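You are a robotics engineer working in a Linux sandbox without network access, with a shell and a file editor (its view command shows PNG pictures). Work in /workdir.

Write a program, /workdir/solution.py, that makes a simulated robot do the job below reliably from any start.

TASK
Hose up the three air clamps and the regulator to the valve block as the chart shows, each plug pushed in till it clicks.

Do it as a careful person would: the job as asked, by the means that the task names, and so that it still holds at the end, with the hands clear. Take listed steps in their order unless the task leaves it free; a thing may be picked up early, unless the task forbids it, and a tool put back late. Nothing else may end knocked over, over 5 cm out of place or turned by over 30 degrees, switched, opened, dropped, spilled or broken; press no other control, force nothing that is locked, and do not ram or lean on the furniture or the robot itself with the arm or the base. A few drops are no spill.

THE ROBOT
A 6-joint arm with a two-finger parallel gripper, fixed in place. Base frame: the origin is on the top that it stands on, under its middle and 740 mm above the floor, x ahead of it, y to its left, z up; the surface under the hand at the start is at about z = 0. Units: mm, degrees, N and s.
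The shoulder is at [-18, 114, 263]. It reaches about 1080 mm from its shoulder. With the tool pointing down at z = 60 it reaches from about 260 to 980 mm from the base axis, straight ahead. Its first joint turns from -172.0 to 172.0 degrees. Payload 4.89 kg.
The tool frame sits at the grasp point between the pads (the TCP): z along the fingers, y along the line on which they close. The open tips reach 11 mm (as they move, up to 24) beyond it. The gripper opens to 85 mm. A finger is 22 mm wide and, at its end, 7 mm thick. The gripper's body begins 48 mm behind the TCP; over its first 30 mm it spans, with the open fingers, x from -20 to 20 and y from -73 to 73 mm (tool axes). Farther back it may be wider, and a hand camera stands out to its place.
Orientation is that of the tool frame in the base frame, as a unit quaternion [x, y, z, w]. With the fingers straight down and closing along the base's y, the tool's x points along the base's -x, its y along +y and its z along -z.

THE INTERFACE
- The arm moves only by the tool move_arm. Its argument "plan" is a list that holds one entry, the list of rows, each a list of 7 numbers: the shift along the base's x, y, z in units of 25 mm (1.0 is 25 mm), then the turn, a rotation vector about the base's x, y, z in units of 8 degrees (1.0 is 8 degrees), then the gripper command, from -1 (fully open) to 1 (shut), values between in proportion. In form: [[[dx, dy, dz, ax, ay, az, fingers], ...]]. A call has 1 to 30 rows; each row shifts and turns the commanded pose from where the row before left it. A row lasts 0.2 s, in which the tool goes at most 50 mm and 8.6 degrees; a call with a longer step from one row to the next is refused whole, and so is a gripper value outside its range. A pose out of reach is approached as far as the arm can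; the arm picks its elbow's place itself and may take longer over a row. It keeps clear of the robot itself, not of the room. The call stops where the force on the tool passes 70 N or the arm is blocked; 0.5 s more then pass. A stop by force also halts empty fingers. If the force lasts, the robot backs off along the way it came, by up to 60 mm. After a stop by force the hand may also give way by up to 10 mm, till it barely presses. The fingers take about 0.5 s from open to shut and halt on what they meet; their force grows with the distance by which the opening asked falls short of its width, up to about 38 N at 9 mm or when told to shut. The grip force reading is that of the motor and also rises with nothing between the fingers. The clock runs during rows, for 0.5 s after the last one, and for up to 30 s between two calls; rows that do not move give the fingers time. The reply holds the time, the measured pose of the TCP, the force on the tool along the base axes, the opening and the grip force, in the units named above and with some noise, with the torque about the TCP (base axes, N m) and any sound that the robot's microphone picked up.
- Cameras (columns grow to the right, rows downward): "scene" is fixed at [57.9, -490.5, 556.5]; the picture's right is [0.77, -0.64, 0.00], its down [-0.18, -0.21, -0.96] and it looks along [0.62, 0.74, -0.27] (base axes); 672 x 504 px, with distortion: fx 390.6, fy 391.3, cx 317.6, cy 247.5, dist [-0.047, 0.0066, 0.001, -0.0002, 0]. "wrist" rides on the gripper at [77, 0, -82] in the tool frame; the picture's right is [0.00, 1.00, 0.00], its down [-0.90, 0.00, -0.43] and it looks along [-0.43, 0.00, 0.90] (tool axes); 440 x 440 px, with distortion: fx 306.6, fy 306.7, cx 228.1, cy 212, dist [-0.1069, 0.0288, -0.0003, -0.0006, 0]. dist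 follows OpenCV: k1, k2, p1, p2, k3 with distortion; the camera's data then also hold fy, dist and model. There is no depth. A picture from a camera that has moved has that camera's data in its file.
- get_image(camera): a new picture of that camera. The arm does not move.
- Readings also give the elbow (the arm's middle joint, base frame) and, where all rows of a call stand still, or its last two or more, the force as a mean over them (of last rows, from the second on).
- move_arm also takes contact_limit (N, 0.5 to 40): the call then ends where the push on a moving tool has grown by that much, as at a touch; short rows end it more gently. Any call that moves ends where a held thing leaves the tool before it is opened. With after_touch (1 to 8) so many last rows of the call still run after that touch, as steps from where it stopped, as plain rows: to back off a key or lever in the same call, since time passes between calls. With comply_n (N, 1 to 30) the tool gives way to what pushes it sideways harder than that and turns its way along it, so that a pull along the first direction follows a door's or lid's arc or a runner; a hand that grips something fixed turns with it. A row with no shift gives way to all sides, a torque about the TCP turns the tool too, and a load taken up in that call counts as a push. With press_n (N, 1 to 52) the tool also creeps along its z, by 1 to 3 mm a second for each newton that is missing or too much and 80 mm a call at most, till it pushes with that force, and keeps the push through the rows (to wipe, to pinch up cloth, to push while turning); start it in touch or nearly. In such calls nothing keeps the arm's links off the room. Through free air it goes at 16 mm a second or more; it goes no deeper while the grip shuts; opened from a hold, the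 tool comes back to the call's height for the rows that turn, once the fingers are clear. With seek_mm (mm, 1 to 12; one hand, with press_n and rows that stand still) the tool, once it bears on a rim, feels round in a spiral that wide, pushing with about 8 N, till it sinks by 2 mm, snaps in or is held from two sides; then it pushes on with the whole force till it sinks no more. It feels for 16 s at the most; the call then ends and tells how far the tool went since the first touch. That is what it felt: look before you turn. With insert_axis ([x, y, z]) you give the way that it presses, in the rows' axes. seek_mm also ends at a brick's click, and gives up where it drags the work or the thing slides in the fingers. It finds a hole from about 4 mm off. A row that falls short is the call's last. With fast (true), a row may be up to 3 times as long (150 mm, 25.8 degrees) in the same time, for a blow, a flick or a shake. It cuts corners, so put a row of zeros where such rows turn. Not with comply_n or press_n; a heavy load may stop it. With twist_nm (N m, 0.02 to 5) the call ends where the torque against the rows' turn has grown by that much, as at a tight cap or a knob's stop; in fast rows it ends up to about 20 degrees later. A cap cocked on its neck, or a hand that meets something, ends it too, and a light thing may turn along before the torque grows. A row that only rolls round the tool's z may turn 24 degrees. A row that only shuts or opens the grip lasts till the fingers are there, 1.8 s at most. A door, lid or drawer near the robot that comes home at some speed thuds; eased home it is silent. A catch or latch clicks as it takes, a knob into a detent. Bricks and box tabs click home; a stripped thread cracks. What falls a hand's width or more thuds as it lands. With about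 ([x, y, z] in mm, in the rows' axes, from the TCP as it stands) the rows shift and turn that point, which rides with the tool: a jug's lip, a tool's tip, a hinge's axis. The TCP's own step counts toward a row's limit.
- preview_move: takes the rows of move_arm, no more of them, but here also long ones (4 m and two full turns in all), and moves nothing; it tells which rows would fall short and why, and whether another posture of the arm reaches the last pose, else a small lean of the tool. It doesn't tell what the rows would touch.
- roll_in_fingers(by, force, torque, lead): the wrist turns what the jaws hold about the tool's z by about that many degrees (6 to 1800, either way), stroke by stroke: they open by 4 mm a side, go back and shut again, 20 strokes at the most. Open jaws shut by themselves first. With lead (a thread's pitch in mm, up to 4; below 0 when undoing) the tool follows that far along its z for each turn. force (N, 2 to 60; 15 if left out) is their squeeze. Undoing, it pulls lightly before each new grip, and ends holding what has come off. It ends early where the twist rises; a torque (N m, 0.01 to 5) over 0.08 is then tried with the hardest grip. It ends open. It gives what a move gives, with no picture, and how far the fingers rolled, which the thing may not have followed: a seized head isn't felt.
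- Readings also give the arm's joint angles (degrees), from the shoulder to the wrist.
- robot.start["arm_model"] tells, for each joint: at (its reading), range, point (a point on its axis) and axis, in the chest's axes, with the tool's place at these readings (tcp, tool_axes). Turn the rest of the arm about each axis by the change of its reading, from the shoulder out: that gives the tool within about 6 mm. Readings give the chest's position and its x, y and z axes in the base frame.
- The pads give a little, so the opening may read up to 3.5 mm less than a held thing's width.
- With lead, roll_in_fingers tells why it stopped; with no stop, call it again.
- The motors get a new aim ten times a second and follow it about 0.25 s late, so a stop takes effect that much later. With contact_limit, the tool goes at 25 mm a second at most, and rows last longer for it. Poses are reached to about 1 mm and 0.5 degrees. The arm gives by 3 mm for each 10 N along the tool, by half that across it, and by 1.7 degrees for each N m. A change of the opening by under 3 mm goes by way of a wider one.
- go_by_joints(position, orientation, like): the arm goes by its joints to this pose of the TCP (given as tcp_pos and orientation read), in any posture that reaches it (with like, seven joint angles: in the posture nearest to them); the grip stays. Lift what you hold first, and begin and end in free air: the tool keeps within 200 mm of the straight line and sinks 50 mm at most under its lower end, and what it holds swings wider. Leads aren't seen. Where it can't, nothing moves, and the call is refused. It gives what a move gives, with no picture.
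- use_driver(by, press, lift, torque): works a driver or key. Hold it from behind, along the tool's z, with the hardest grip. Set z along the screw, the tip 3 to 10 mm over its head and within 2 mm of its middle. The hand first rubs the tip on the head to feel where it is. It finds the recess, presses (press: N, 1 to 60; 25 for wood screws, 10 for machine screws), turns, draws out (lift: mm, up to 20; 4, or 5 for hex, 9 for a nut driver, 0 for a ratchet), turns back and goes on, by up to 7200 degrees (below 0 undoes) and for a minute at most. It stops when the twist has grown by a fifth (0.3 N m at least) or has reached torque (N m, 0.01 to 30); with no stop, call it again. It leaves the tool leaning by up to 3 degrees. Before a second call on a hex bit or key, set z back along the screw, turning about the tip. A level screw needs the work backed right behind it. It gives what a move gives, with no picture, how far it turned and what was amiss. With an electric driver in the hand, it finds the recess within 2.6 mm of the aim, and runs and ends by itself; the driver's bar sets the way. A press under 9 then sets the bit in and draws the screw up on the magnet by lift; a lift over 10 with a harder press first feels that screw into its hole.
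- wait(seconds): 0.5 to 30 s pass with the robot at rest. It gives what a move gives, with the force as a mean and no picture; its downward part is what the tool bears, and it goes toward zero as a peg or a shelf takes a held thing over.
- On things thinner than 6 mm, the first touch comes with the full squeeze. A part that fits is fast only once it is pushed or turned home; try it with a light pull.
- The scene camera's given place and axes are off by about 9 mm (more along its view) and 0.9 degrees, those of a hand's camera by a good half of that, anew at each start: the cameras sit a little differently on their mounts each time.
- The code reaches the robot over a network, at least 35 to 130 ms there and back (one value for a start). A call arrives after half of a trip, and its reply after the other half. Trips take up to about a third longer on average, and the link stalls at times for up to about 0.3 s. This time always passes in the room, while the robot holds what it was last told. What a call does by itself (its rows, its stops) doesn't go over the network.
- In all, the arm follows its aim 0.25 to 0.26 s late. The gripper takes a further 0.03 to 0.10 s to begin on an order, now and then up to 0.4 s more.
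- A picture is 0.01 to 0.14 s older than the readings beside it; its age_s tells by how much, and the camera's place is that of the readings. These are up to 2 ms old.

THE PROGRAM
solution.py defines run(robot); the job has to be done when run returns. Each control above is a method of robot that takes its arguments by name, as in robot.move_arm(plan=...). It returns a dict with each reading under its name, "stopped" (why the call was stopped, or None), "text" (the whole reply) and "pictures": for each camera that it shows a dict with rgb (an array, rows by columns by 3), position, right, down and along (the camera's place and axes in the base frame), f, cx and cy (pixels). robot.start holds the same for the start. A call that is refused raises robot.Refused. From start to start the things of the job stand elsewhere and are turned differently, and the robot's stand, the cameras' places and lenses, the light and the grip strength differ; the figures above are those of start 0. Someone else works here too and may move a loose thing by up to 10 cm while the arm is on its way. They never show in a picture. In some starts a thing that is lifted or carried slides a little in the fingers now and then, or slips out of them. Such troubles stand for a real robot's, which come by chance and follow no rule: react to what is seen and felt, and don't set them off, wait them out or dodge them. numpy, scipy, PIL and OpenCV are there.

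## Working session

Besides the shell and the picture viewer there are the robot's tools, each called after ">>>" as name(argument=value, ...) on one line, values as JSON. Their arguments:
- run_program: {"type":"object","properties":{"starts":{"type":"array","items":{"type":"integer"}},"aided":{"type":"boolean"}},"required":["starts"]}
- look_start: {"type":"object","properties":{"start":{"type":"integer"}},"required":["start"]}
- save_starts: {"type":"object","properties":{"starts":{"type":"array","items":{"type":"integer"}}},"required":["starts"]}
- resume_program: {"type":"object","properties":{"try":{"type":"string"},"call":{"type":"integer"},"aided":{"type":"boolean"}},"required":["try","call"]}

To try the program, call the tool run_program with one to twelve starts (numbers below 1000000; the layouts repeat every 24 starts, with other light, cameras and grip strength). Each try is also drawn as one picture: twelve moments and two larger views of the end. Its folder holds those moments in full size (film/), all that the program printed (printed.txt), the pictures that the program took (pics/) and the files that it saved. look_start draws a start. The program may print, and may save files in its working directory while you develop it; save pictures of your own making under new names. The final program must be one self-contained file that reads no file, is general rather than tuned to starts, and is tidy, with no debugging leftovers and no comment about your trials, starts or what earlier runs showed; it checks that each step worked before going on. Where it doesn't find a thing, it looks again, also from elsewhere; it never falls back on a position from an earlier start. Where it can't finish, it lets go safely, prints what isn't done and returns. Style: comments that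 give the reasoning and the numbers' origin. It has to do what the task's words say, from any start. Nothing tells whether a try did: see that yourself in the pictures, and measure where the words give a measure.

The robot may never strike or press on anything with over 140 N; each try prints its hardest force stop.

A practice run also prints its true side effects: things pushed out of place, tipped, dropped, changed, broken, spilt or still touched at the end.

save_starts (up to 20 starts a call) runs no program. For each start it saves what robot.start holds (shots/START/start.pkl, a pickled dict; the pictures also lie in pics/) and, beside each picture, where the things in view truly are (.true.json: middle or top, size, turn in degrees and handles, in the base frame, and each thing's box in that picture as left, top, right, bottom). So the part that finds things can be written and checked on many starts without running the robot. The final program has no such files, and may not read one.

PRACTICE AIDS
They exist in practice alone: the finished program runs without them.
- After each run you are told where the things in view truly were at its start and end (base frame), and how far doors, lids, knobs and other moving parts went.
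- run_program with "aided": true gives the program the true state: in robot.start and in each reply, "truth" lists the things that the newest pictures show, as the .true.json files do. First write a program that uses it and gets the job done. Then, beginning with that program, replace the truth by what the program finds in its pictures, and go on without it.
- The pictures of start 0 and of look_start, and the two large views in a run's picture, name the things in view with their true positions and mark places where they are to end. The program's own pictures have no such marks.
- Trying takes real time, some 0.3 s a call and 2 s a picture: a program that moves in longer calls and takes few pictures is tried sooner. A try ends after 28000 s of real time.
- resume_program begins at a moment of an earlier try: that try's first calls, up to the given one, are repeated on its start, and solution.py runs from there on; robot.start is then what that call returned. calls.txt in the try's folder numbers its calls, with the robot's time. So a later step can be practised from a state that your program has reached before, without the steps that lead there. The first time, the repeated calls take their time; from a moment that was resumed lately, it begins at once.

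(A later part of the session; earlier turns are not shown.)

```bash
cd /workdir/dev; sed -n 1,270p p_job.py
```

```text
from p_survey import *  #DEV
import pickle, copy, os  #DEV
LOG = {'ev': [], 'states': [], 'calls': 0}  #DEV
def note(*a):  #DEV
    def slim(v):  #DEV
        v = copy.copy(v); v.__dict__.pop('tints', None); return v  #DEV
    a = (a[0], [slim(v) for v in a[1]] if isinstance(a[1], list) else slim(a[1])) + a[2:]  #DEV
    os.makedirs('ev', exist_ok=True); pickle.dump(a, open(f"ev/{len(LOG['ev'])}.pkl", 'wb')); LOG['ev'].append(None)  #DEV
def save():  #DEV
    pickle.dump(LOG, open('log.pkl', 'wb'))  #DEV

CARRY = 68.0  # the fingers' lowest edge on the way to a port: the held plug clears those at 59
PULL_LIMIT = 7.0  # N; a plug comes out of its port at about 9
PROUD = 4.5  # mm; a plug that has clicked reads up to 2 off the face


@dataclass
class Errand:
    """A loose plug and the port that it is for."""

    plug: Plug
    span: tuple
    port: int
    hose: Hose = None  # None if the other end is in already
    plug_in: bool = True  # else it is only to be laid in a better place

    def other(self):
        return sum(self.span) - self.port


class Job:
    def __init__(self, robot):
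        self.arm = Arm(robot)
        self.plugged = set()
        self.clicked = set()
        self.floor = 1.0  # the bench's height as the fingers feel it, in the rail's frame
        self.spoilt = []  # grasps that came to nothing
        self.balked = []  # plugs for which no grasp was found
        self.rail, self.spans, self.core, self.centre = None, [], [], 0.0

    def set_up(self):
        self.rail = calibrate(self.arm, locate_rail(self.arm))
        self.spans = read_chart(self.arm, self.rail)
        self.core = sorted(sorted(self.spans, key=lambda span: sum(a < span[1] and span[0] < b for a, b in self.spans))[-2:])
        self.centre = PORT_U[np.ravel(self.core)].mean()
        LOG.update(rail=self.rail, mount=self.arm.mount, start=dict(self.arm.robot.start, pictures=None))  #DEV

    def done(self):
        return [span for span in self.spans if set(span) <= self.plugged]

    def inner(self, span):
        return min(span, key=lambda port: abs(PORT_U[port] - self.centre))

    def overhead(self, span):
        """The spans that hang over the bench, or will before this one's turn comes."""
        return set(self.done() + self.core * (span not in self.core)) - {span}

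    # Moving among the hoses

    def corner(self):
        """Where the fingers' lowest edge is: (u, n, height over the bench)."""
        place, turn = self.arm.pose()
        return self.rail.local(place + turn.apply(FINGER_CORNER)) - self.floor * UP

    def withdraw(self):
        """Take the empty fingers out from among the hoses along their own length, which scoops none up."""
        back, across = self.arm.aim[1].apply([[0, 0, -1], [0, 1, 0]])
        way = back / max(back[2], 0.5) if back @ self.rail.n < 0 else UP
        for aside, limit in [(0, PULL_LIMIT), (10, PULL_LIMIT), (-20, PULL_LIMIT), (10, 20)]:
            if aside:
                print('  withdraw stopped', self.corner().round(), self.arm.force().round())  #DEV
                self.arm.shift(aside * across - 5 * self.rail.n, step=5, contact_limit=limit)
            if self.corner()[2] > CARRY - 3 or self.arm.shift((CARRY - self.corner()[2]) * way, step=5, contact_limit=limit):
                return

    def rise(self, height=130):
        """Up to where the hand can turn freely, and back from the ports."""
        self.withdraw()
        _, n, z = self.corner()
        if z < height:
            self.arm.shift((height - z) * UP - np.clip(n + 45, 0, 15) * self.rail.n, step=20)

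    # Looking

    def survey(self, u):
        """Look the bench over round `u`, and put right what is known of the ports in view."""
        self.rise()
        survey = Survey(self.rail, look_down(self.arm, self.rail, u))
        gaps = {port: survey.gap(port) for port in range(len(PORTS)) if survey.shows(port)}
        before = set(self.plugged)  #DEV
        self.plugged = (self.plugged - set(gaps)) | {port for port, gap in gaps.items() if gap is not None}
        self.clicked -= {port for port, gap in gaps.items() if gap is None or gap > PROUD}
        survey.tethers = [port for span in self.spans for port in span if set(span) & self.plugged == {port}]
        survey.gaps = gaps
        print(f"#{len(LOG['ev'])} c{LOG['calls']} t{self.arm.reply['clock']:.0f} survey {u:.0f}", *[f'LOST {p}' for p in before - self.plugged], *[f"gap{p}={gaps.get(p)}" for p in self.plugged - self.clicked])  #DEV
        note('top', survey.views, set(self.plugged)); LOG['states'].append((LOG['calls'], set(self.plugged), self.floor))  #DEV
        return survey

    def inspect(self, plug, behind):
        """The bench round a plug from three near views and the plug on it, or None if it is not there."""
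        rail, angle = self.rail, np.clip(plug.angle, -35, 35)
        ahead, right = heading(rail.yaw + angle), heading(rail.yaw + angle - 90)
        for lean, roll in product((45, 35, 25, 10, 0), (0, -10, -20, 10, 20)):
            # With the camera 200 mm over the plug, the open fingers stay above the hanging hoses.
            eye = rail.at(*plug.at(-behind), 215)
            poses = [turned(camera_pose(eye + shift, rail.yaw + angle, lean), eye * [1, 1, 0], roll * ahead)
                     for shift in (0, -40 * right - 22 * ahead, 40 * right - 22 * ahead)]
            if self.arm.reaches(*poses, bent=15) and all(room(rail, (), pose, 85) > 5 for pose in poses):
                break
        else:
            return None
        views = []
        for pose in poses[::-1]:
            self.arm.go(pose, opening=85, rest=2)
            views.insert(0, self.arm.look())
        best, sharpest = None, 0
        for height in AXIS_HEIGHT + np.array([0, 7, 14, 21, 28, 36, 44]):
            bench = Bench(rail, views, height)
            for found in bench.plugs(plug.colour, plug.place):
                sharpness = bench.sharpness(found) + found.score / 2 - np.linalg.norm(found.place - plug.place) / 100
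                if sharpness > sharpest + 0.03:
                    best, sharpest = (bench, found), sharpness
            if sharpest > 1.28:
                break
        note('hover', views, plug, best and best[1], set(self.plugged))  #DEV
        return best

    def find_grasp(self, errand, survey):
        """Look closely at the plug and plan how to take it. If that is dear, its tube may serve."""
        arm, plug = self.arm, errand.plug
        keep_out = [(a, b) for a, b in self.done() if not a < errand.port < b or not errand.plug_in and errand.span not in self.core]
        outward = np.sign(PORT_U[list(errand.span)].mean() - self.centre)
        leans = [lean for lean in (45, 35, 25) if errand.plug_in and self.port_roll(errand.port, lean) is not None]
        balks = sum(np.linalg.norm(other.place - plug.place) < 20 for other in self.balked)
        seen = self.inspect(plug, (5, 50, -30)[balks % 3])
        grasp = seen and plan_grasp(arm, self.plugged, *seen, leans, self.spoilt, keep_out, outward)
        # A plug that is not in the near views may have been moved, so the survey is only trusted the second time.
        if (seen or balks) and not (grasp and grasp.cost < 11):
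            pinches = [replace(each, cost=each.cost + max([0] + [depth_under(span, each.place) / 3 for span in keep_out])) for each in survey.pinches(plug)]
            pinch = best_grasp(arm, self.plugged, pinches, self.spoilt, hanging(survey.levels[0]))
            print('  options', grasp, pinch)  #DEV
            grasp = min(filter(None, (grasp, pinch)), key=lambda each: each.cost, default=None)
        if not grasp:
            print('  no grasp', plug, seen and seen[1])  #DEV
            self.balked.append(plug)
        return grasp

    # Taking and laying down

    def height_of(self, grasp):
        return (self.arm.pose()[0] - grasp.pose(self.floor)[0])[2]

    def holding(self, grasp):
        return self.arm.reply["opening"] > (13 if grasp.part == "body" else 3.5)

    def pick(self, grasp):
        """Carry out a grasp and raise the plug over the lying ones. False if it came up empty."""
        arm, raised, parting = self.arm, grasp.raised, any(grasp.entry != grasp.back)
        openings = WEDGE_OPENINGS if grasp.tight else (grasp.opening,)

        def pose(height, offset=0.0):
            return grasp.pose(self.floor + height, offset)

        arm.go(pose(HOVER + 10, grasp.entry), opening=0 if parting else openings[0], rest=3)
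        down = arm.go(pose(SKIM + raised, grasp.entry), step=5, contact_limit=12)
        if down and parting:
            down = arm.go(pose(SKIM + raised, grasp.back), step=5, contact_limit=PULL_LIMIT)
            arm.fingers(openings[0] * down)
        if down and grasp.tight:
            # The fingers ride down the plug's flanks under a light push and shove the neighbour off as they open.
            arm.go(pose(raised + 5), step=1.5, contact_limit=2.5)
            for opening in openings[1:]:
                aside = 1.5 * heading(self.rail.yaw + grasp.angle + 90)
                place, turn = arm.aim
                arm.go(*[(place + side * aside, turn) for side in (0, 0, 1, -1, 1, -1, 0)], step=1.5, opening=opening, press_n=4, insert_axis=[0, 0, -1])
                print(f'  wedge {self.height_of(grasp):.1f} f{np.linalg.norm(arm.force()):.0f}', end='')  #DEV
            arm.relax(-UP)
            arm.shift(0.8 * UP * (self.height_of(grasp) < 1), rest=1)
        elif down and (raised or grasp.back.any()):
            arm.go(pose(max(raised - 2, 0.8)), step=2, contact_limit=8)
        elif down and arm.go(pose(6), step=3, contact_limit=12):
            arm.go(pose(-4), step=1, contact_limit=4)
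            if abs(self.height_of(grasp)) < 2 and not grasp.roll:
                self.floor += self.height_of(grasp) / 2
                arm.shift(0.8 * UP, rest=1)
            else:
                # Hoses that lean on the fingers can feel like the bench.
                arm.go(pose(0.8), step=1.5, contact_limit=8)
        grasp.height = self.height_of(grasp)
        f = arm.force()  #DEV
        low = down and grasp.height < raised + 11
        if low:
            arm.fingers(0, 4)
        width = arm.reply["opening"]
        # The body is 17 mm across its corners and 15 across its flats; stem and tube are 8.
        held = low and (13.5 < width < 20 if grasp.part == "body" else 3.5 < width < 13)
        grasp.final = grasp.final and grasp.height < 3 and width < 18.2
        print("  pick", grasp.plug, grasp, f"h{grasp.height:.1f} f{np.linalg.norm(f):.0f} w{width}", '' if held else 'MISS', '' if grasp.final else 'move')  #DEV
        clear = max(SKIM + raised, grasp.height)
        if held:
            arm.go(pose(clear, grasp.back), step=5, contact_limit=PULL_LIMIT)
            return self.holding(grasp)
        note('miss', arm.look())  #DEV
        self.spoilt.append(grasp)
        if low:
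            arm.fingers(max(grasp.opening, width + 5))
        if down and grasp.entry.any():
            arm.go(pose(clear, grasp.back), pose(clear, grasp.entry), step=5, contact_limit=PULL_LIMIT)
        return False

    def lift(self, grasp):
        """Take the held plug up past the hanging hoses, and out from under the plugged ones."""
        way_out = grasp.way_out
        if any(abs(PORT_U[port] - grasp.plug.at(20)[0]) < 35 for port in self.plugged):
            way_out = way_out - [0, max(0, grasp.plug.at(STEM_TIP)[1] + way_out[1] + 42)]
        return self.arm.go(*(grasp.pose(self.floor + height, way_out) for height in (SKIM + 4, CARRY)), step=5, contact_limit=PULL_LIMIT)

    def resting_places(self, errand, survey, by_tube=False):
        """Places, headings and costs for a plug that is to lie in the open, and to go to its port
        from there without twisting its hose or hooking it round another."""
        plug, hose, side = errand.plug, errand.hose, np.sign(errand.port - errand.other())
        places = plug.place + patch(range(-240, 241, 8), range(-120, 121, 8))
        places = places[(places[:, 1] < -45) & (places[:, 1] > -200) & (places[:, 0] > -260)]
        costs = np.linalg.norm(places - plug.place, axis=1) / 100 + np.maximum(places[:, 0] - 420, 0) / 15
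        if hose is None:
            # The plugged leg runs straight back for 235 mm; the free one swings round its end.
            leg = places - (PORT_U[errand.other()], -235)
            angles = np.degrees(np.arctan2(-leg[:, 0], leg[:, 1]))
            costs += abs(np.linalg.norm(leg, axis=1) - 215) / 8 + abs(leg[:, 0] - 165 * side) / 25
        else:
            bend = plug.at(-215) if hose.course is None else hose.bend()
            leg = places - bend
            angles = 0.6 * np.degrees(np.arctan2(-leg[:, 0], leg[:, 1]))
            costs += np.maximum(places[:, 1] + 80, 0) / 30 + np.maximum(200 - np.linalg.norm(leg, axis=1), 0) / 30
            for partner in hose.plugs:
                if partner is not plug and (not by_tube or hose.upper is plug):
                    apart = side * leg @ flat(bearing(partner.place - bend) - 180)
                    # A U that is spread round a neighbour's plugs sweeps them along later.
                    costs += np.maximum(50 - apart, 0) / 6 + np.maximum(apart - 70, 0) / 10 * (errand.span in self.core)
            if errand.span not in self.core and errand.port != self.inner(errand.span):
                costs += np.maximum(175 - side * (places[:, 0] - PORT_U[errand.other()]), 0) / 8
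        for span in self.overhead(errand.span):
            depths = depth_under(span, places)
            free = span[0] < errand.port < span[1] and errand.span in self.core
            if span in self.done() and depth_under(span, plug.place) > 35 * (not free) and (free or not by_tube):
                costs += np.maximum(20 - depths, 0) / 5
            else:
                costs += np.maximum(depths + 35, 0) / 5 + np.maximum(depths + 15, 0) / 2
        if errand.span not in self.core:
            costs += 100 * ((places[:, 0] - self.centre) * (PORT_U[list(errand.span)].mean() - self.centre) < 0)
        # The plug has left its own place, so that one does not count as taken.
        around = spread_out(places, angles, patch(range(-25, 36, 5), range(-30, 31, 5)))
        taken = survey.levels[0].read(survey.levels[0].any, around) * (np.linalg.norm(around - plug.place, axis=2) > 17)
        return places, angles, costs + 20 * taken.mean(1)

    def lay_down(self, errand, grasp, survey):
        """Take the held plug to the best place that the hand gets to, and leave it there."""
        arm, plug = self.arm, grasp.plug
        by_tube = grasp.part == "tube"
        places, angles, costs = self.resting_places(errand, survey, by_tube)
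        # The tube between the fingers and the plug springs straight.
        offset = (grasp.forward, 0) if by_tube else [(grasp.place - plug.place) @ flat(plug.angle - side) for side in (0, 90)]
        for k in np.argsort(costs)[:300]:
            spot, angle = spread_out(places[k], angles[k], np.array([offset]))[0], angles[k] + (grasp.angle - plug.angle) * (not by_tube)
            low, high = (grasp.pose(self.floor + height, place=spot, angle=angle) for height in (1.5, CARRY))
            if room(self.rail, self.plugged, low, 24) > 3 and arm.reaches(low, high, bent=15):
                break
        else:
            return self.let_go(grasp)
        way = [(low[0] + self.corner()[2] * UP, low[1])]
```

```bash
cd /workdir/dev; sed -n 271,529p p_job.py
```

```text
        depth = max([depth_under(span, plug.place) for span in self.done()], default=-np.inf)
        if by_tube and depth > -15:
            # Lengthwise the plug slides out from under the hanging hoses; sideways it would take them along.
            way.insert(0, (arm.aim[0] - min(depth + 50, 90) * heading(self.rail.yaw + grasp.angle), arm.aim[1]))
        ok = \
        arm.go(*way, step=5, contact_limit=PULL_LIMIT)
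        print('  lay', places[k].round(), round(angles[k]), round(costs[k], 1), '' if ok else f'stopped {self.corner().round()}')  #DEV
        self.let_go(grasp)

    def let_go(self, grasp):
        """Set down what is held right where it is."""
        lowest = 1.5 + np.clip(grasp.height - grasp.raised, 0, 10)
        self.arm.shift((lowest - self.corner()[2]) * UP, step=4, contact_limit=8)
        self.arm.fingers(self.arm.reply["opening"] + 9)

    # Plugging in

    def port_pose(self, port, lean, roll, gap, lift=0.0):
        """Pose that holds a plug level with the port, its tip `gap` from the face."""
        rail, u = self.rail, PORT_U[port]
        turn = hand(rail.yaw, lean)
        axis = self.floor + PORT_HEIGHT + lift
        corner = rail.at(u, -gap - STEM_TIP + grip_offset(lean), axis - AXIS_HEIGHT + 0.8)
        return turned((corner - turn.apply(FINGER_CORNER), turn), rail.at(u, 0, axis), roll * rail.n)

    def port_roll(self, port, lean):
        """The least roll about the plug with which the arm gets to the port, or None."""
        for roll in (0, -5, -10, -15, -20, -25, -30, 10, 20):
            poses = [self.port_pose(port, lean, roll, gap, lift) for gap, lift in [(8, 0), (-15, 0), (12, 25)]]
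            if self.arm.reaches(*poses[:2]) and self.arm.reaches(poses[2], bent=18) and room(self.rail, self.plugged - {port}, poses[1], 24) > -1:
                return roll
        return None

    def push(self, *poses, **options):
        """Press along the port's axis. True if the plug clicked."""
        heard = len(self.arm.sounds)
        self.arm.go(*poses, insert_axis=[float(x) for x in self.rail.n], **options)
        return any("snap" in sound for sound in self.arm.sounds[heard:])

    def press_home(self, port):
        """For a stem that is in its port but has not clicked: rock it in, then with a new grip further back."""
        arm, rail = self.arm, self.rail
        for regrip in (0, 6):
            if regrip:
                arm.relax(rail.n)
                arm.fingers(24)
                arm.shift(-regrip * rail.n, step=3, rest=1)
                arm.fingers(0, 4)
            here = arm.aim
            rocking = [turned(here, rail.port(port), 2.5 * way) for way in (UP, rail.u, -UP, -rail.u)]
            if self.push(*rocking, here, step=2, rest=8, press_n=30):
                return True
        return False

    def insert(self, grasp, port):
        """Carry the held plug to the port and push it home. False if it did not click."""
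        arm, rail = self.arm, self.rail
        roll = self.port_roll(port, grasp.lean)
        above, before = (self.port_pose(port, grasp.lean, roll, gap, lift) for gap, lift in [(12, 25), (8, 0)])
        if not (self.lift(grasp) and arm.go(above, step=5, contact_limit=PULL_LIMIT) and arm.go(before, step=5, rest=2, contact_limit=12)):
            print('  carry stopped', str(arm.reply['stopped'])[11:60], self.corner().round()); note('stuck', arm.look())  #DEV
            return False
        view, expected = arm.look(), np.array([PORT_U[port], -8 - STEM_TIP])
        seen = Bench(rail, [view], PORT_HEIGHT).refine(Plug(PORT_COLOUR[port], expected, 0))
        miss = seen.place - expected
        note('hand', view, port, seen)  #DEV
        msg = f"  {PORT_NAME[port]} r{roll} seen {miss.round(1)} {seen.angle:.0f} s{seen.score:.2f} f{np.linalg.norm(arm.force()):.1f}"  #DEV
        if seen.score < 0.4 or not self.holding(grasp):
            print(msg, 'BAD')  #DEV
            return False
        # The pads centre the plug better than the picture shows it; only its place along them is read.
        touching, turn = arm.aim[0] + (8 - miss[1]) * rail.n + (grasp.height - 0.8) * UP, arm.aim[1]
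        for seek in ({}, {"seek_mm": 5}, {"seek_mm": 9}):
            arm.go((touching - 4 * rail.n, turn), step=5, rest=1)
            clicked = self.push(rest=18, press_n=20, **seek) or bool(seek) and self.push(rest=18, press_n=20)
            # Without a click, a stem that still bears on the face shows under 6 mm of give.
            entered = (arm.pose()[0] - touching) @ rail.n > 8
            msg += f" | {(rail.local(arm.pose()[0]) - rail.local(touching)).round(1)} {clicked}"  #DEV
            if entered and not clicked:
                clicked = self.press_home(port)
                msg += f" home {clicked}"  #DEV
            arm.relax(rail.n)
            if clicked or not self.holding(grasp):
                break
            note('stuck', arm.look())  #DEV
            arm.shift(((touching - arm.pose()[0]) @ rail.n - 6) * rail.n, step=3, contact_limit=15)
            if entered:
                break
        print(msg)  #DEV
        if clicked:
            arm.fingers(25)
            self.plugged.add(port)
            self.clicked.add(port)
        return clicked

    def reseat(self, port, gap):
        """Grip a plug that sticks in its port without having clicked, and push it home."""
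        arm = self.arm
        for lean in (45, 35, 25):
            roll = self.port_roll(port, lean)
            if roll is not None:
                above, at = (self.port_pose(port, lean, roll, max(gap, 0) + HEX_HALF_LENGTH - STEM_TIP, lift) for lift in (40, 0))
                arm.go((above[0] + 60 * UP - 20 * self.rail.n, above[1]), above, opening=26, rest=1)
                if arm.go(at, step=3, contact_limit=12):
                    arm.fingers(0, 4)
                    # One that stands flush after this was home already, and its click went unheard.
                    if arm.reply["opening"] > 13 and (self.press_home(port) or gap < PROUD):
                        self.clicked.add(port)
                    arm.relax(self.rail.n)
                    arm.fingers(25)
                print('  reseat', port, gap, port in self.clicked)  #DEV
                return

    # The whole job

    def bring(self, errand, survey):
        """Take a plug to its port or, if it cannot be gripped well enough for that, to a better place.
        False if there is no way to grip it."""
        grasp = self.find_grasp(errand, survey)
        if grasp and self.pick(grasp):
            if grasp.final:
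                if self.insert(grasp, errand.port):
                    return True
                self.spoilt.append(grasp)
                if self.holding(grasp) and self.corner()[2] > SKIM + 10:
                    self.arm.shift((CARRY - self.corner()[2]) * UP - 25 * self.rail.n, step=5, contact_limit=PULL_LIMIT)
            if self.holding(grasp):
                self.lay_down(errand, grasp, survey)
        return bool(grasp)

    def find_hose(self, span, attempt):
        """A survey, and in it the loose hose that is to serve this span (or None). The hoses are
        shared out evenly along the rail; later attempts look and reach further afield."""
        rank = sorted(self.spans, key=lambda each: PORT_U[list(each)].mean()).index(span)
        lane = np.linspace(PORT_U[0], PORT_U[-1], len(self.spans))[rank]
        survey = self.survey(np.clip(lane + (0, -70, 70, 0, -160, 160)[attempt % 6], -260, 480))
        hoses = [(abs(hose.place()[0] - lane) + 60 * (2 - len(hose.plugs)), hose) for hose in survey.hoses(PORT_COLOUR[span[0]])]
        off_lane, hose = min(hoses, key=lambda each: each[0], default=(np.inf, None))
        print('  hose', hose, len(hoses))  #DEV
        return survey, hose if off_lane < 150 + 30 * attempt else None

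    def preparation(self, hose, span, port):
        """The errand that has to come before this hose's first end goes to the port, or None."""
        other = sum(span) - port
        plug, mate = hose.plugs[::np.sign(other - port)]
        # A free end less than 140 mm aside would be drawn in under the plugs that are already in.
        crowded = span not in self.core and (np.sign(other - port) * (mate.place[0] - PORT_U[port]) < 140
                                             or any(depth_under(each, mate.place) > -10 for each in self.overhead(span)))
        # A hose with crossed legs drags its free end along, unless the upper one is lifted across first.
        if hose.upper is plug and crowded:
            return Errand(plug, span, port, hose, False)
        if hose.upper is mate or crowded:
            return Errand(mate, span, other, hose, False)
        return None

    def clear_the_middle(self, span):
        """Uncross this span's hose and move it aside while nothing hangs over it yet."""
        inner = self.inner(span)
        for attempt in range(4):
            survey, hose = self.find_hose(span, attempt)
            if hose and len(hose.plugs) == 2:
                plug = hose.plugs[span.index(inner)]
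                errand = self.preparation(hose, span, inner)
                if not errand and (hose.upper or any(depth_under(each, plug.place) > 15 for each in self.core)):
                    errand = Errand(plug, span, inner, hose, False)
                    # This move is only a help, and none if it heaps the plug on others.
                    if self.resting_places(errand, survey)[2].min() > 7:
                        return
                if not errand or not self.bring(errand, survey):
                    return
            elif attempt:
                return

    def first_end(self, span, port, either=False):
        """Get one end of a loose hose into this port; with `either`, into the other one if its plug is on top."""
        balks = len(self.balked)
        for attempt in range(12):
            if set(span) & self.plugged or len(self.balked) > balks + 5:
                break
            survey, hose = self.find_hose(span, attempt)
            if not hose or set(span) & self.plugged:
                continue
            if either and hose.upper:
                port = span[hose.plugs.index(hose.upper)]
            other = sum(span) - port
            if len(hose.plugs) == 1:
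                # Moving the plug that is in sight draws the hidden one out.
                if attempt > 1:
                    self.bring(Errand(hose.plugs[0], span, other, hose, False), survey)
                continue
            errands = [Errand(hose.plugs[span.index(each)], span, each, hose, each == port) for each in (port, other)]
            before = self.preparation(hose, span, port) if attempt < 8 else None
            if before:
                errands = [before, replace(errands[before.port == port], plug_in=False)]
            any(self.bring(errand, survey) for errand in errands)
        save()  #DEV

    def second_end(self, span):
        """Get the free end of a hose into its port."""
        balks = len(self.balked)
        for attempt in range(9):
            if len(set(span) & self.plugged) != 1 or len(self.balked) > balks + 3:
                break
            tether, port = span if span[0] in self.plugged else span[::-1]
            survey = self.survey(PORT_U[tether] + np.sign(port - tether) * (110, 50, 170)[attempt % 3])
            if tether in survey.tethers:
                plug, margin = survey.mate(tether)
                if plug and margin > max(12 - 3 * attempt, 3):
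                    self.bring(Errand(plug, span, port), survey)
        save()  #DEV

    def connect_core(self):
        """Connect the two hoses in the middle. A plug lifted from inside a hanging hose to a port
        outside it would hook the two together, so both outermost ports are filled first."""
        left, right = self.core
        self.first_end(left, left[0])
        if not set(right) & self.plugged:
            survey = self.survey(PORT_U[left[0]] + 110)
            mate = left[0] in survey.tethers and survey.mate(left[0])[0]
            # Where the two free ends would meet, there is room to bring the right hose's left plug over.
            crowded = mate and mate.place[0] > PORT_U[right[0]] + 68
            self.first_end(right, right[0 if crowded else 1], either=bool(crowded))
        for span in (right, left) if right[0] in self.plugged else (left, right):
            self.second_end(span)

    def check(self):
        """Look at every port, and push home what is in one without having clicked."""
        for u in (360, 150, -80):
            gaps = self.survey(u).gaps
            for port in (self.plugged - self.clicked) & set(gaps):
                self.reseat(port, gaps[port])
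                self.rise()

    def run(self):
        offsets = {span: PORT_U[list(span)].mean() - self.centre for span in self.spans if span not in self.core}
        sides = [sorted((span for span in offsets if side * offsets[span] > 0), key=lambda span: abs(offsets[span])) for side in (1, -1)]
        if not self.plugged:  #DEV
          for spans in sides:  #DEV
            self.clear_the_middle(spans[0])  #DEV
        for _ in range(2):
            self.connect_core()
            for spans in sides:
                for span in spans:
                    self.first_end(span, self.inner(span))
                    self.second_end(span)
            self.check()
            if len(self.clicked) == len(PORTS):
                return
            break  #DEV


def run(robot, job=None):
    if not job:  #DEV
        job = Job(robot); job.set_up()  #DEV
    try:
        job.run()
    except GiveUp as reason:
        print('GAVE UP', reason)
    print('RESULT', len(job.clicked), job.arm.reply['clock'], [s for s in job.arm.sounds if s != 'snap'])
```

```bash
cd /workdir/dev; ls; cat brief.py; cat tops.py; cat x_lift.py; cat resume.py; ls /workdir /workdir/* | head -80
```

```text
__pycache__
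ba0.py
bak
brief.py
col.py
current.txt
data.py
ev.py
kin.py
lib0.py
m1.png
m2.png
mont.py
p_arm.py
p_base.py
p_grasp.py
p_job.py
p_kin.py
p_rail.py
p_see.py
p_setup.py
p_survey.py
resume.py
resume.txt
t1.py
t_all.py
t_chart.py
t_depth.py
t_det.py
t_hid.py
t_lay.py
t_pin.py
t_r3.py
t_reach.py
t_reach2.py
t_seat.py
t_see.py
t_smoke.py
t_sv.py
t_trace.py
t_tw.py
t_why.py
tops.py
tri.py
x_go.py
x_lift.py
x_seek.py
z.png
import sys,re,glob
# compact view: drop the steps that went through at the first go
for run in sys.argv[1:]:
    run,_,rng=run.partition(':'); lo,hi=(map(int,rng.split('-')) if rng else (0,999))
    t=open(glob.glob(f'/workdir/runs/{run}*/out.txt')[0]).read()
    t=re.sub(r'STOP None True.*\n','',t)
    t=re.sub(r'  crossed.*\n','',t); t=re.sub(r' seen \[.*?\] -?\d+ s\S+ f\S+','',t) if 0 else t
    blocks=re.split(r'\n(?=#)',t); print('==',run); 
    for b in blocks[1:]:
        k=int(re.match(r'#(\d+)',b).group(1))
        if not lo<=k<=hi: continue
        ok=re.search(r'  ([A-Z0-9 ]+) r-?\d+ seen.*?\| \[[^\]]*\] True$',b) and b.count('|  ')+b.count('| [')==1 and '!' not in b and 'LOST' not in b and 'STOP' not in b
        if ok and not rng: print(b.split()[0],re.search(r'  ([A-Z0-9 ]+) r-?\d+ seen',b).group(1),re.search(r'pick (\S+)',b).group(1).split('|')[0]+')',end='; '); continue
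        b=re.sub(r' c\d+ t\d+','',b); b=re.sub(r'seen \[.*?\] -?\d+ s\S+ f\S+ \| \[[^\]]*\] True','OK',b); b=re.sub(r' \| \[[^\]]*\]','|',b); b=re.sub(r'seen \[.*?\] -?\d+ s\S+ f\S+','',b)
        b=re.sub(r'\|[01]\.\d\d\)',lambda m:')' if float(m.group(0)[1:5])>0.85 else m.group(0),b); b=b.replace(' e[0. 0.]','').replace(' y0 r0','').replace(' y0 r0.0','').replace('survey ','s')
        b=re.sub(r'STOP (.{0,70}).*',r'STOP \1',b)
        if 'no grasp' in b and 'pick' not in b:
            key=re.search(r'no grasp (\w)\((-?\d+)',b); key=(key.group(1),int(key.group(2))//12)
            if key==globals().get('last'): print('#%d same;'%k,end=' '); continue
            last=key
        print('\n'+re.sub(r'\s+',' ',b)[:330],end='; ')
    print()
from ev import *
# usage: RUN i,i,i RUN i,i ... : chosen events side by side
ims=[]; A=sys.argv[1:]
while A:
    run,idx=A[:2]; A=A[2:]; l=events(run)
    for i in map(int,idx.split(',')):
        e=l['ev'][i]; v=e[1][0] if isinstance(e[1],list) else e[1]
        im=np.clip(v.rgb*(100/np.median(v.rgb))**0.7,0,255).astype(np.uint8)
        im=cv2.resize(im[20:330,65:375],(340,340),interpolation=cv2.INTER_CUBIC) if e[0]=='top' else cv2.resize(im,(340,340),interpolation=cv2.INTER_AREA)
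        cv2.putText(im,f'{run[9:]}:{i} {e[0]}',(5,333),0,0.5,(255,255,255),1); ims.append(im)
grid(ims,min(5,len(ims)),'/workdir/dev/m1.png')
from p_job import *
def run(robot):
    job=Job.__new__(Job); job.arm=arm=Arm(robot); job.rail=rail=calibrate(arm,locate_rail(arm)); job.plugged=set(); job.floor=1.0; job.spoilt=[]
    LOG.update(rail=rail)
    done=0
    for u in (-110,110,330):
        sv=job.survey(u); tried=[]
        for rep in range(2):
            hs=[h for c in COLOURS for h in sv.hoses(c) if h.upper and abs(h.course.mean(0)[0]-u)<150]
            print(hs)
            if not hs: break
            def cover(h):
                own=sv.single.read(sv.single.tint[h.plugs[0].colour],h.course); return (own<0.4).sum()
            h=min(hs,key=cover); d=np.linalg.norm(h.course-h.place(),axis=1); k=ndimage.gaussian_filter1d(d,1.5).argmax(); apex=h.course[k]
            axis=bearing(h.place()-apex)-90
            for side in (90,-90):
                g=Grasp(rail,h.plugs[0],'tube',0,apex-11*flat(axis+side)+2*flat(axis),axis+side,0,26)
                if arm.reaches(g.pose(0),g.pose(150),bent=15): break
            else: print('no reach'); break
            print('apex',apex.round(),round(axis),side,cover(h))
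            arm.go(g.pose(100),opening=26,rest=2); note('hover',[arm.look()])
            arm.go(g.pose(20),step=10); arm.go(g.pose(2),step=2,contact_limit=5)
            arm.fingers(0,4); print('w',arm.reply['opening'],job.height_of(g))
            if arm.reply['opening']>3:
                for z in (70,120,170):
                    arm.go(g.pose(z),step=10,rest=2); note('hand',arm.look('scene')) ; print(z,arm.force().round(2),arm.reply['opening'])
                new=np.array([np.clip(apex[0],-230,420),-300]); 
                arm.go(g.pose(150,place=new-11*flat(side)+[0,40],angle=side),step=10,rest=3)
                arm.go(g.pose(3,place=new-11*flat(side),angle=side),step=5,contact_limit=5)
                arm.fingers(24); arm.shift(70*UP,step=15)
            else: arm.fingers(24); arm.shift(70*UP,step=15)
            sv=job.survey(u)
    print('done',arm.sounds)
"""Dev only: build a Job in the middle of an earlier try."""
import pickle, glob, types
from p_job import *
import p_job
class Counting:
    def __init__(self, robot, n=0):
        self._r, self.n = robot, n
        self.start, self.Refused = dict(robot.start), robot.Refused
    def __getattr__(self, name):
        f = getattr(self._r, name)
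        def call(**k):
            self.n += 1; p_job.LOG['calls'] = self.n
            return f(**k)
        return call
def job_at(robot, run, plugged=None, call=None, opening=None):
    l = pickle.load(open(glob.glob(f'/workdir/runs/{run}*/log.pkl')[0], 'rb'))
    base = l.get('start') or pickle.load(open(sorted(glob.glob('/workdir/shots/*/start.pkl'))[0], 'rb'))
    for k in ('arm_model', 'chest position'): robot.start[k] = base[k]
    job = Job.__new__(Job)
    job.arm = Arm(robot); job.arm.mount = l['mount']; job.rail = l['rail']
    if opening is not None: job.arm.grip = 1 - 2 * opening / 85
    job.spans = [(0,3),(1,6),(2,7),(4,10),(5,11),(8,12),(9,13)]
    job.floor = 1.0; job.spoilt = []; job.balked = []
    if call is not None:
        st = [s for s in l['states'] if s[0] <= call][-1]; plugged = st[1]; job.floor = st[2]
    job.plugged = set(plugged); job.clicked = set(plugged); job.core = [(4,10),(5,11)]; job.centre = PORT_U[[4,10,5,11]].mean()
    p_job.LOG.update(rail=job.rail, mount=job.arm.mount, start=dict(base, pictures=None))
    return job
/workdir/solution.py

/workdir:
dev
pics
runs
shots
solution.py
start0

/workdir/dev:
__pycache__
ba0.py
bak
brief.py
col.py
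current.txt
data.py
ev.py
kin.py
lib0.py
m1.png
m2.png
mont.py
p_arm.py
p_base.py
p_grasp.py
p_job.py
p_kin.py
p_rail.py
p_see.py
p_setup.py
p_survey.py
resume.py
resume.txt
t1.py
t_all.py
t_chart.py
t_depth.py
t_det.py
t_hid.py
t_lay.py
t_pin.py
t_r3.py
t_reach.py
t_reach2.py
t_seat.py
t_see.py
t_smoke.py
t_sv.py
t_trace.py
t_tw.py
t_why.py
tops.py
tri.py
x_go.py
x_lift.py
x_seek.py
z.png

/workdir/pics:

/workdir/runs:
010_start6
011_start0
011_start1
011_start17
011_start22
011_start28
011_start3
012_start24
012_start25
012_start26
012_start27
012_start28
012_start29
012_start30
012_start31
012_start32
012_start33
```

```bash
cd /workdir/dev; python3 brief.py 024_start132 024_start137 | cut -c1-330; python3 tops.py 024_start132 0,1,2,3,4,5,6,7,8,9
```

```text
== 024_start132

#0 s320 hose [b(294,-78,-37), b(328,-101,-34)] 2; 
#1 s16 hose [y(-50,-82,-7), y(-8,-82,-5)] 2; #2 1A b(95,-59,-32); 
#5 s146 mate (b(147,-58,-34), 25, 7) 99; #6 ORANGE OPEN y(206,-119,53); #9 ORANGE CLOSE b(146,-58,-34); #12 1B y(215,-102,49); 
#15 s320 hose [b(291,-75,-47), b(314,-98,-53)] 1 pick b(314,-98,-56) [body a-6 l45 o28 e[-3. -2.] c5.7] h1.3 f2 w15.2 move lay [362. -98.] -36 0.6 ; 
#17 s250 hose [b(340,-47,-61), b(367,-96,-66)] 1 options None [tube a-126 l35.0 o26 e[-2. 3.] x[0. 0.] c13.7] pick b(340,-47,-61) [tube a-126 l35.0 o26 e[-2. 3.] x[0. 0.] c13.7] h0.3 f1 w5.0 move lay [412. -79.] -42 0.9 stopped [ 275. -134. 20.]; 
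#19 s390 hose [b(378,-94,-68), b(360,-68,-62)]X1 1 pick b(359,-70,-62) [body a-6 l45 y10 r0 o30 c6.4] h7.7 f3 w11.1 MISS move; 
#22 s320 hose [b(358,-72,-62), b(373,-94,-66)] 1 wedge 7.9 f3 wedge 7.5 f5 pick b(356,-72,-62) [body! a-6 l45 o23 c4.9] h8.1 f4 w0.0 MISS move; 
#25 s160 hose [b(359,-76,-64), b(372,-96,-66)] 2 options [body! a-6 l45 o23 c12.2] [tube a-50 l35 y2 r0.0 o23 z5 e[-4. -2.] x[0. 0.] c14.8] wedge 8.1 f3 wedge 7.7 f4 pick b(358,-78,-64) [body! a-6 l45 o23 c12.2] h8.2 f3 w9.2 MISS move; 
#28 s480 hose [b(358,-79,-65), b(371,-102,-68)] 1 options [body a4 l0 o24 c13.0] [tube a-76 l35 y3 r0.0 o26 e[ 4. -7.] x[0. 0.] c12.7] pick b(358,-79,-65) [tube a-76 l35 y3 r0.0 o26 e[ 4. -7.] x[0. 0.] c12.7] h5.2 f5 w2.2 MISS move; 
#31 s320 hose [b(345,-76,-68), b(356,-94,-62)] 1 options [body! a-14 l35 o23 c16.6] [tube a-46 l35 y-0 r0.0 o26 e[ 3. -7.] x[0. 0.] c14.2] pick b(345,-76,-68) [tube a-46 l35 y-0 r0.0 o26 e[ 3. -7.] x[0. 0.] c14.2] h0.6 f2 w4.5 move lay [409. -84.] -41 0.7 ; #33 3A b(360,-115,-86); 
#36 s290 mate 60; 
#37 s230 mate 60; 
#38 s350 mate (b(302,-56,-56|0.69), 25, 25) 80 pick b(302,-56,-58) [body a-6 l45 o30 slant e[ -5. -31.] c8.3] h4.1 f10 w0.0 MISS move; 
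#41 s290 mate (b(284,-26,-37|0.84), 20, 20) 80 options [body a-6 l45 o30 slant e[-21. -13.] x[-37. -13.] c12.4] [tube a-106 l35.0 o22 z9 e[ 5. -14.] x[0. 0.] c34.8] pick b(284,-26,-40) [body a-6 l45 o30 slant e[-21. -13.] x[-37. -13.] c12.4] h10.1 f6 w0.1 MISS move; 
#44 s230 mate (b(294,-45,-46|0.74), 20, 20) 80 options [body a-5 l45 y10 r0 o35 slant e[ -9. -40.] x[ -9. -48.] c13.6] None pick b(294,-46,-52) [body a-5 l45 y10 r0 o35 slant e[ -9. -40.] x[ -9. -48.] c13.6] h1.3 f6 w31.7 MISS move; 
#47 s350 mate 80; 
#48 s290 mate 80; 
#49 s230 mate (b(289,-33,-40|0.81), 16, 16) 80 options [body a-5 l45 y-10 r0 o35 slant e[-17. -49.] x[-17. -65.] c17.9] None pick b(288,-32,-42) [body a-5 l45 y-10 r0 o35 slant e[-17. -49.] x[-17. -65.] c17.9] h19.1 f6 w0.1 MISS move; 
#52 s350 mate (b(284,-28,-39|0.80), 20, 20) 80 options [body a-5 l45 y10 r0 o35 e[-20. -11.] x[-36. -19.] c18.7] None pick b(284,-29,-40) [body a-5 l45 y10 r0 o35 e[-20. -11.] x[-36. -19.] c18.7] h19.2 f4 w0.1 MISS move; 
#55 s421 hose [y(403,-155,-25), y(442,-163,-19)] 1 pick y(403,-155,-24) [body a-6 l45 o30 c0.0] h0.9 f1 w17.8 carry stopped row 10: the held thing left the tool; the command [ 400. -159. 68.]; #58 3B y(400,-146,-26); 
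#61 s326 mate (y(406,-150,-71), 29, 9) 100 pick y(406,-150,-72) [body a-6 l45 o30 c2.0] h1.0 f1 w17.3 withdraw stopped [ 402. -152. 21.] [1. 0. 1.]; #63 WHITE OPEN y(403,-125,-64); #66 2B y(-8,-83,-8); #69 GREEN OPEN y(-5,-82,46); 
#72 s-86 hose [b(-112,-102,-4), b(-150,-107,27)]X0 1 pick b(-112,-102,-4) [body a-6 l45 o30 c4.0] h1.4 f1 w17.1 move lay [-192. -142.] 20 1.6 ; 
#74 s-156 hose [b(-195,-141,26), b(-149,-112,23)] 1 pick b(-149,-112,23) [body a-6 l45 o30 c0.0] h0.1 f1 w17.3 2A r0 False| True; 
#78 s-2 mate (b(-76,-140,68), 49, 14) (b(286,-28,-37), 70, 18) 115 pick b(-75,-140,68) [body a-6 l45 o30 c0.0] h1.2 f1 w17.2 GREEN CLOSE r0 False home True; #81 P r(-220,-105,-23); 
#84 s-110 mate (r(-166,-90,51), 12, 12) 80 pick r(-166,-90,51) [body a-6 l45 o30 c0.0] h0.0 f1 w17.3 REGULATOR OUT r0 False| True; 
#88 s360; 
#89 s150; 
#90 s-80 RESULT 13 1442.7 [] ; 
== 024_start137

#0 s320 hose [b(362,-113,8), b(310,-133,29)]X0 2 pick b(361,-114,4) [body a-6 l45 o30 c4.0] h0.5 f0 w16.9 move lay [ 242. -193.] 28 1.8 ; 
#2 s250 hose [b(242,-186,45), b(314,-134,22)] 3 pick b(314,-134,23) [body a-6 l45 o30 c4.0] h0.7 f0 w17.4 move lay [ 362. -110.] 6 0.6 ; 
#4 s390 hose [b(249,-166,41), b(358,-112,11)] 2; 
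#5 s16 hose [y(-2,-96,-7), y(44,-101,-6)] 2; #6 1A b(112,-60,0); 
#9 s146 mate (b(152,-53,-33), 41, 7) 114; #10 1B y(202,-146,52); #13 ORANGE OPEN y(223,-30,-13); #16 ORANGE CLOSE b(152,-53,-31); 
#19 s320 hose [b(204,-119,-4), b(276,-127,-13|0.75)] 1 pick b(276,-128,-14) [body a-6 l45 o30 e[-2. -8.] c5.4] h1.3 f1 w17.2 move lay [ 356. -103.] -19 0.9 ; #21 3A b(190,-116,20); 
#24 s290 mate (b(351,-48,-38), 11, 11) 80 pick b(350,-48,-38) [body a-6 l45 o30 slant e[-15. -19.] c2.2] h1.3 f7 w17.3 WHITE CLOSE r0 False| False home False; 
#28 s230 mate (b(380,-26,-33), 32, 12) 100 pick b(379,-28,-32) [body a-5 l45 y30 r0 o42 x[ 0. -8.] c6.2] h0.1 f1 w19.2 move lay [340. -90.] -48 3.2 ; 
#30 s350 mate (b(361,-52,-34), 12, 12) 80 pick b(360,-53,-32) [body a-5 l45 y10 r0 o35 c2.7] h0.6 f3 w17.5 WHITE CLOSE r0 False| True; 
#34 s421 hose [y(430,-238,-124), y(441,-213,-100)]X1 1 pick y(439,-212,-98) [body a6 l35 o24 c8.1] h0.2 f1 w17.0 move lay [ 417. -197.] -62 16.5 ; 
#36 s351 hose [y(430,-238,-122), y(437,-194,-90)]X0 2 pick y(428,-236,-122) [body a-5 l45 y20 r0 o39 c2.8] h-0.3 f2 w16.0 3B r0 False| True; 
#40 s326 mate (y(338,-174,-118), 22, 16) 85 pick y(335,-174,-117,z14) [body a1 l45 y20 r0 o39 z7 c7.5] h5.5 f1 w15.3 move lay [ 386. -110.] -54 1.7 ; 
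#42 s266 mate (y(398,-135,-82), 18, 13) 86 pick y(396,-136,-83) [body a-6 l45 o30 c0.0] h1.0 f0 w15.3 WHITE OPEN r0 False home True; 
#45 s16 hose [y(-2,-96,-7), y(45,-101,-7)] 1 pick y(45,-102,-8) [body a-6 l45 o30 e[-4. -3.] x[-12. -11.] c1.3] h1.1 f2 w17.1 carry stopped row 27: the held thing left the tool; the command [143. -45. 67.]; 
#48 s-54 hose [y(6,-90,40), y(120,-50,15,z28|0.83)] 1 pick y(6,-91,40) [body a-6 l45 o30 c4.0] h-0.0 f1 w17.1 move lay [-34. -90.] 28 0.4 ; 
#50 s86 hose [y(-30,-92,44)] 1 pick y(-30,-93,44) [body a-6 l45 o30 c4.0] h0.9 f1 w17.3 move lay [-38. -84.] 27 0.1 ; 
#52 s16 hose [y(-33,-86,43)] 1 pick y(-32,-87,43) [body a-6 l45 o30 c4.0] h-0.0 f0 w17.1 move lay [-33. -78.] 25 0.2 ; 
#54 s-144 hose [y(-28,-80,38)] 1 pick y(-28,-80,38) [body a-6 l45 o30 c4.0] h-0.0 f1 w17.2 move lay [-44. -80.] 25 0.2 ; 
#56 s176 hose [y(-42,-81,41), y(146,-46,-28|0.72)] 1 pick y(148,-48,-21,z14) [body a-6 l45 o30 z7 c4.0] h6.0 f1 w17.1 move lay [154. -70.] -11 0.8 ; 
#58 s16 hose [y(16,-93,33), y(156,-67,4|0.73)] 1 pick y(16,-94,33) [body a-6 l45 o30 c4.0] h1.3 f1 w16.9 move lay [-32. -85.] 23 0.5 ; 
#60 s-54 hose [y(-28,-88,38)] 1 pick y(-27,-88,38) [body a-6 l45 o30 c4.0] h0.5 f1 w16.8 move lay [-36. -80.] 23 0.1 ; 
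#62 s86 hose [y(-31,-82,35), y(175,-73,-33|0.71)] 1 pick y(173,-75,-27,z14) [body a-6 l45 o30 z7 e[-9. 0.] x[-21. 0.] c5.4] h5.4 f1 w17.1 move lay [159. -81.] -12 0.4 ; 
#64 s16 hose [y(15,-94,29), y(161,-78,-16|0.71)] 1 pick y(158,-80,-14,z14) [body a-12 l45 o30 z7 c4.6] h5.7 f1 w17.4 move lay [161. -78.] -6 0.2 ; 
#66 s-144 hose [y(20,-96,31)] 1 pick y(20,-96,31) [body a-6 l45 o30 c4.0] h1.3 f1 w17.3 move lay [-36. -88.] 24 0.6 ; 
#68 s176 hose [y(-31,-90,38), y(185,-84,-38|0.75)] 1 pick y(184,-85,-29,z14) [body a-6 l45 o30 z7 e[-5. -2.] x[-29. 2.] c5.3] h5.1 f1 w15.1 move lay [161. -84.] -12 0.5 ; #70 2A b(-70,-145,8); #73 GREEN CLOSE b(-78,-131,67); 
#76 s-187 hose [r(-256,-72,2), r(-209,-70,2)] 1 pick r(-209,-71,2) [body a-6 l45 o30 c0.0] h1.3 f1 w17.2 P r0 False| True; #80 REGULATOR OUT r(-170,-87,50); 
#83 s360; 
#84 s150; 
#85 s-80 RESULT 12 1633.7 [] ; 
```

```bash
cd /workdir/dev; python3 tops.py 024_start132 0,15,17,19,33,36,41,55,88 024_start137 45,48,56,58,64,84
```

```text
(no output)
```

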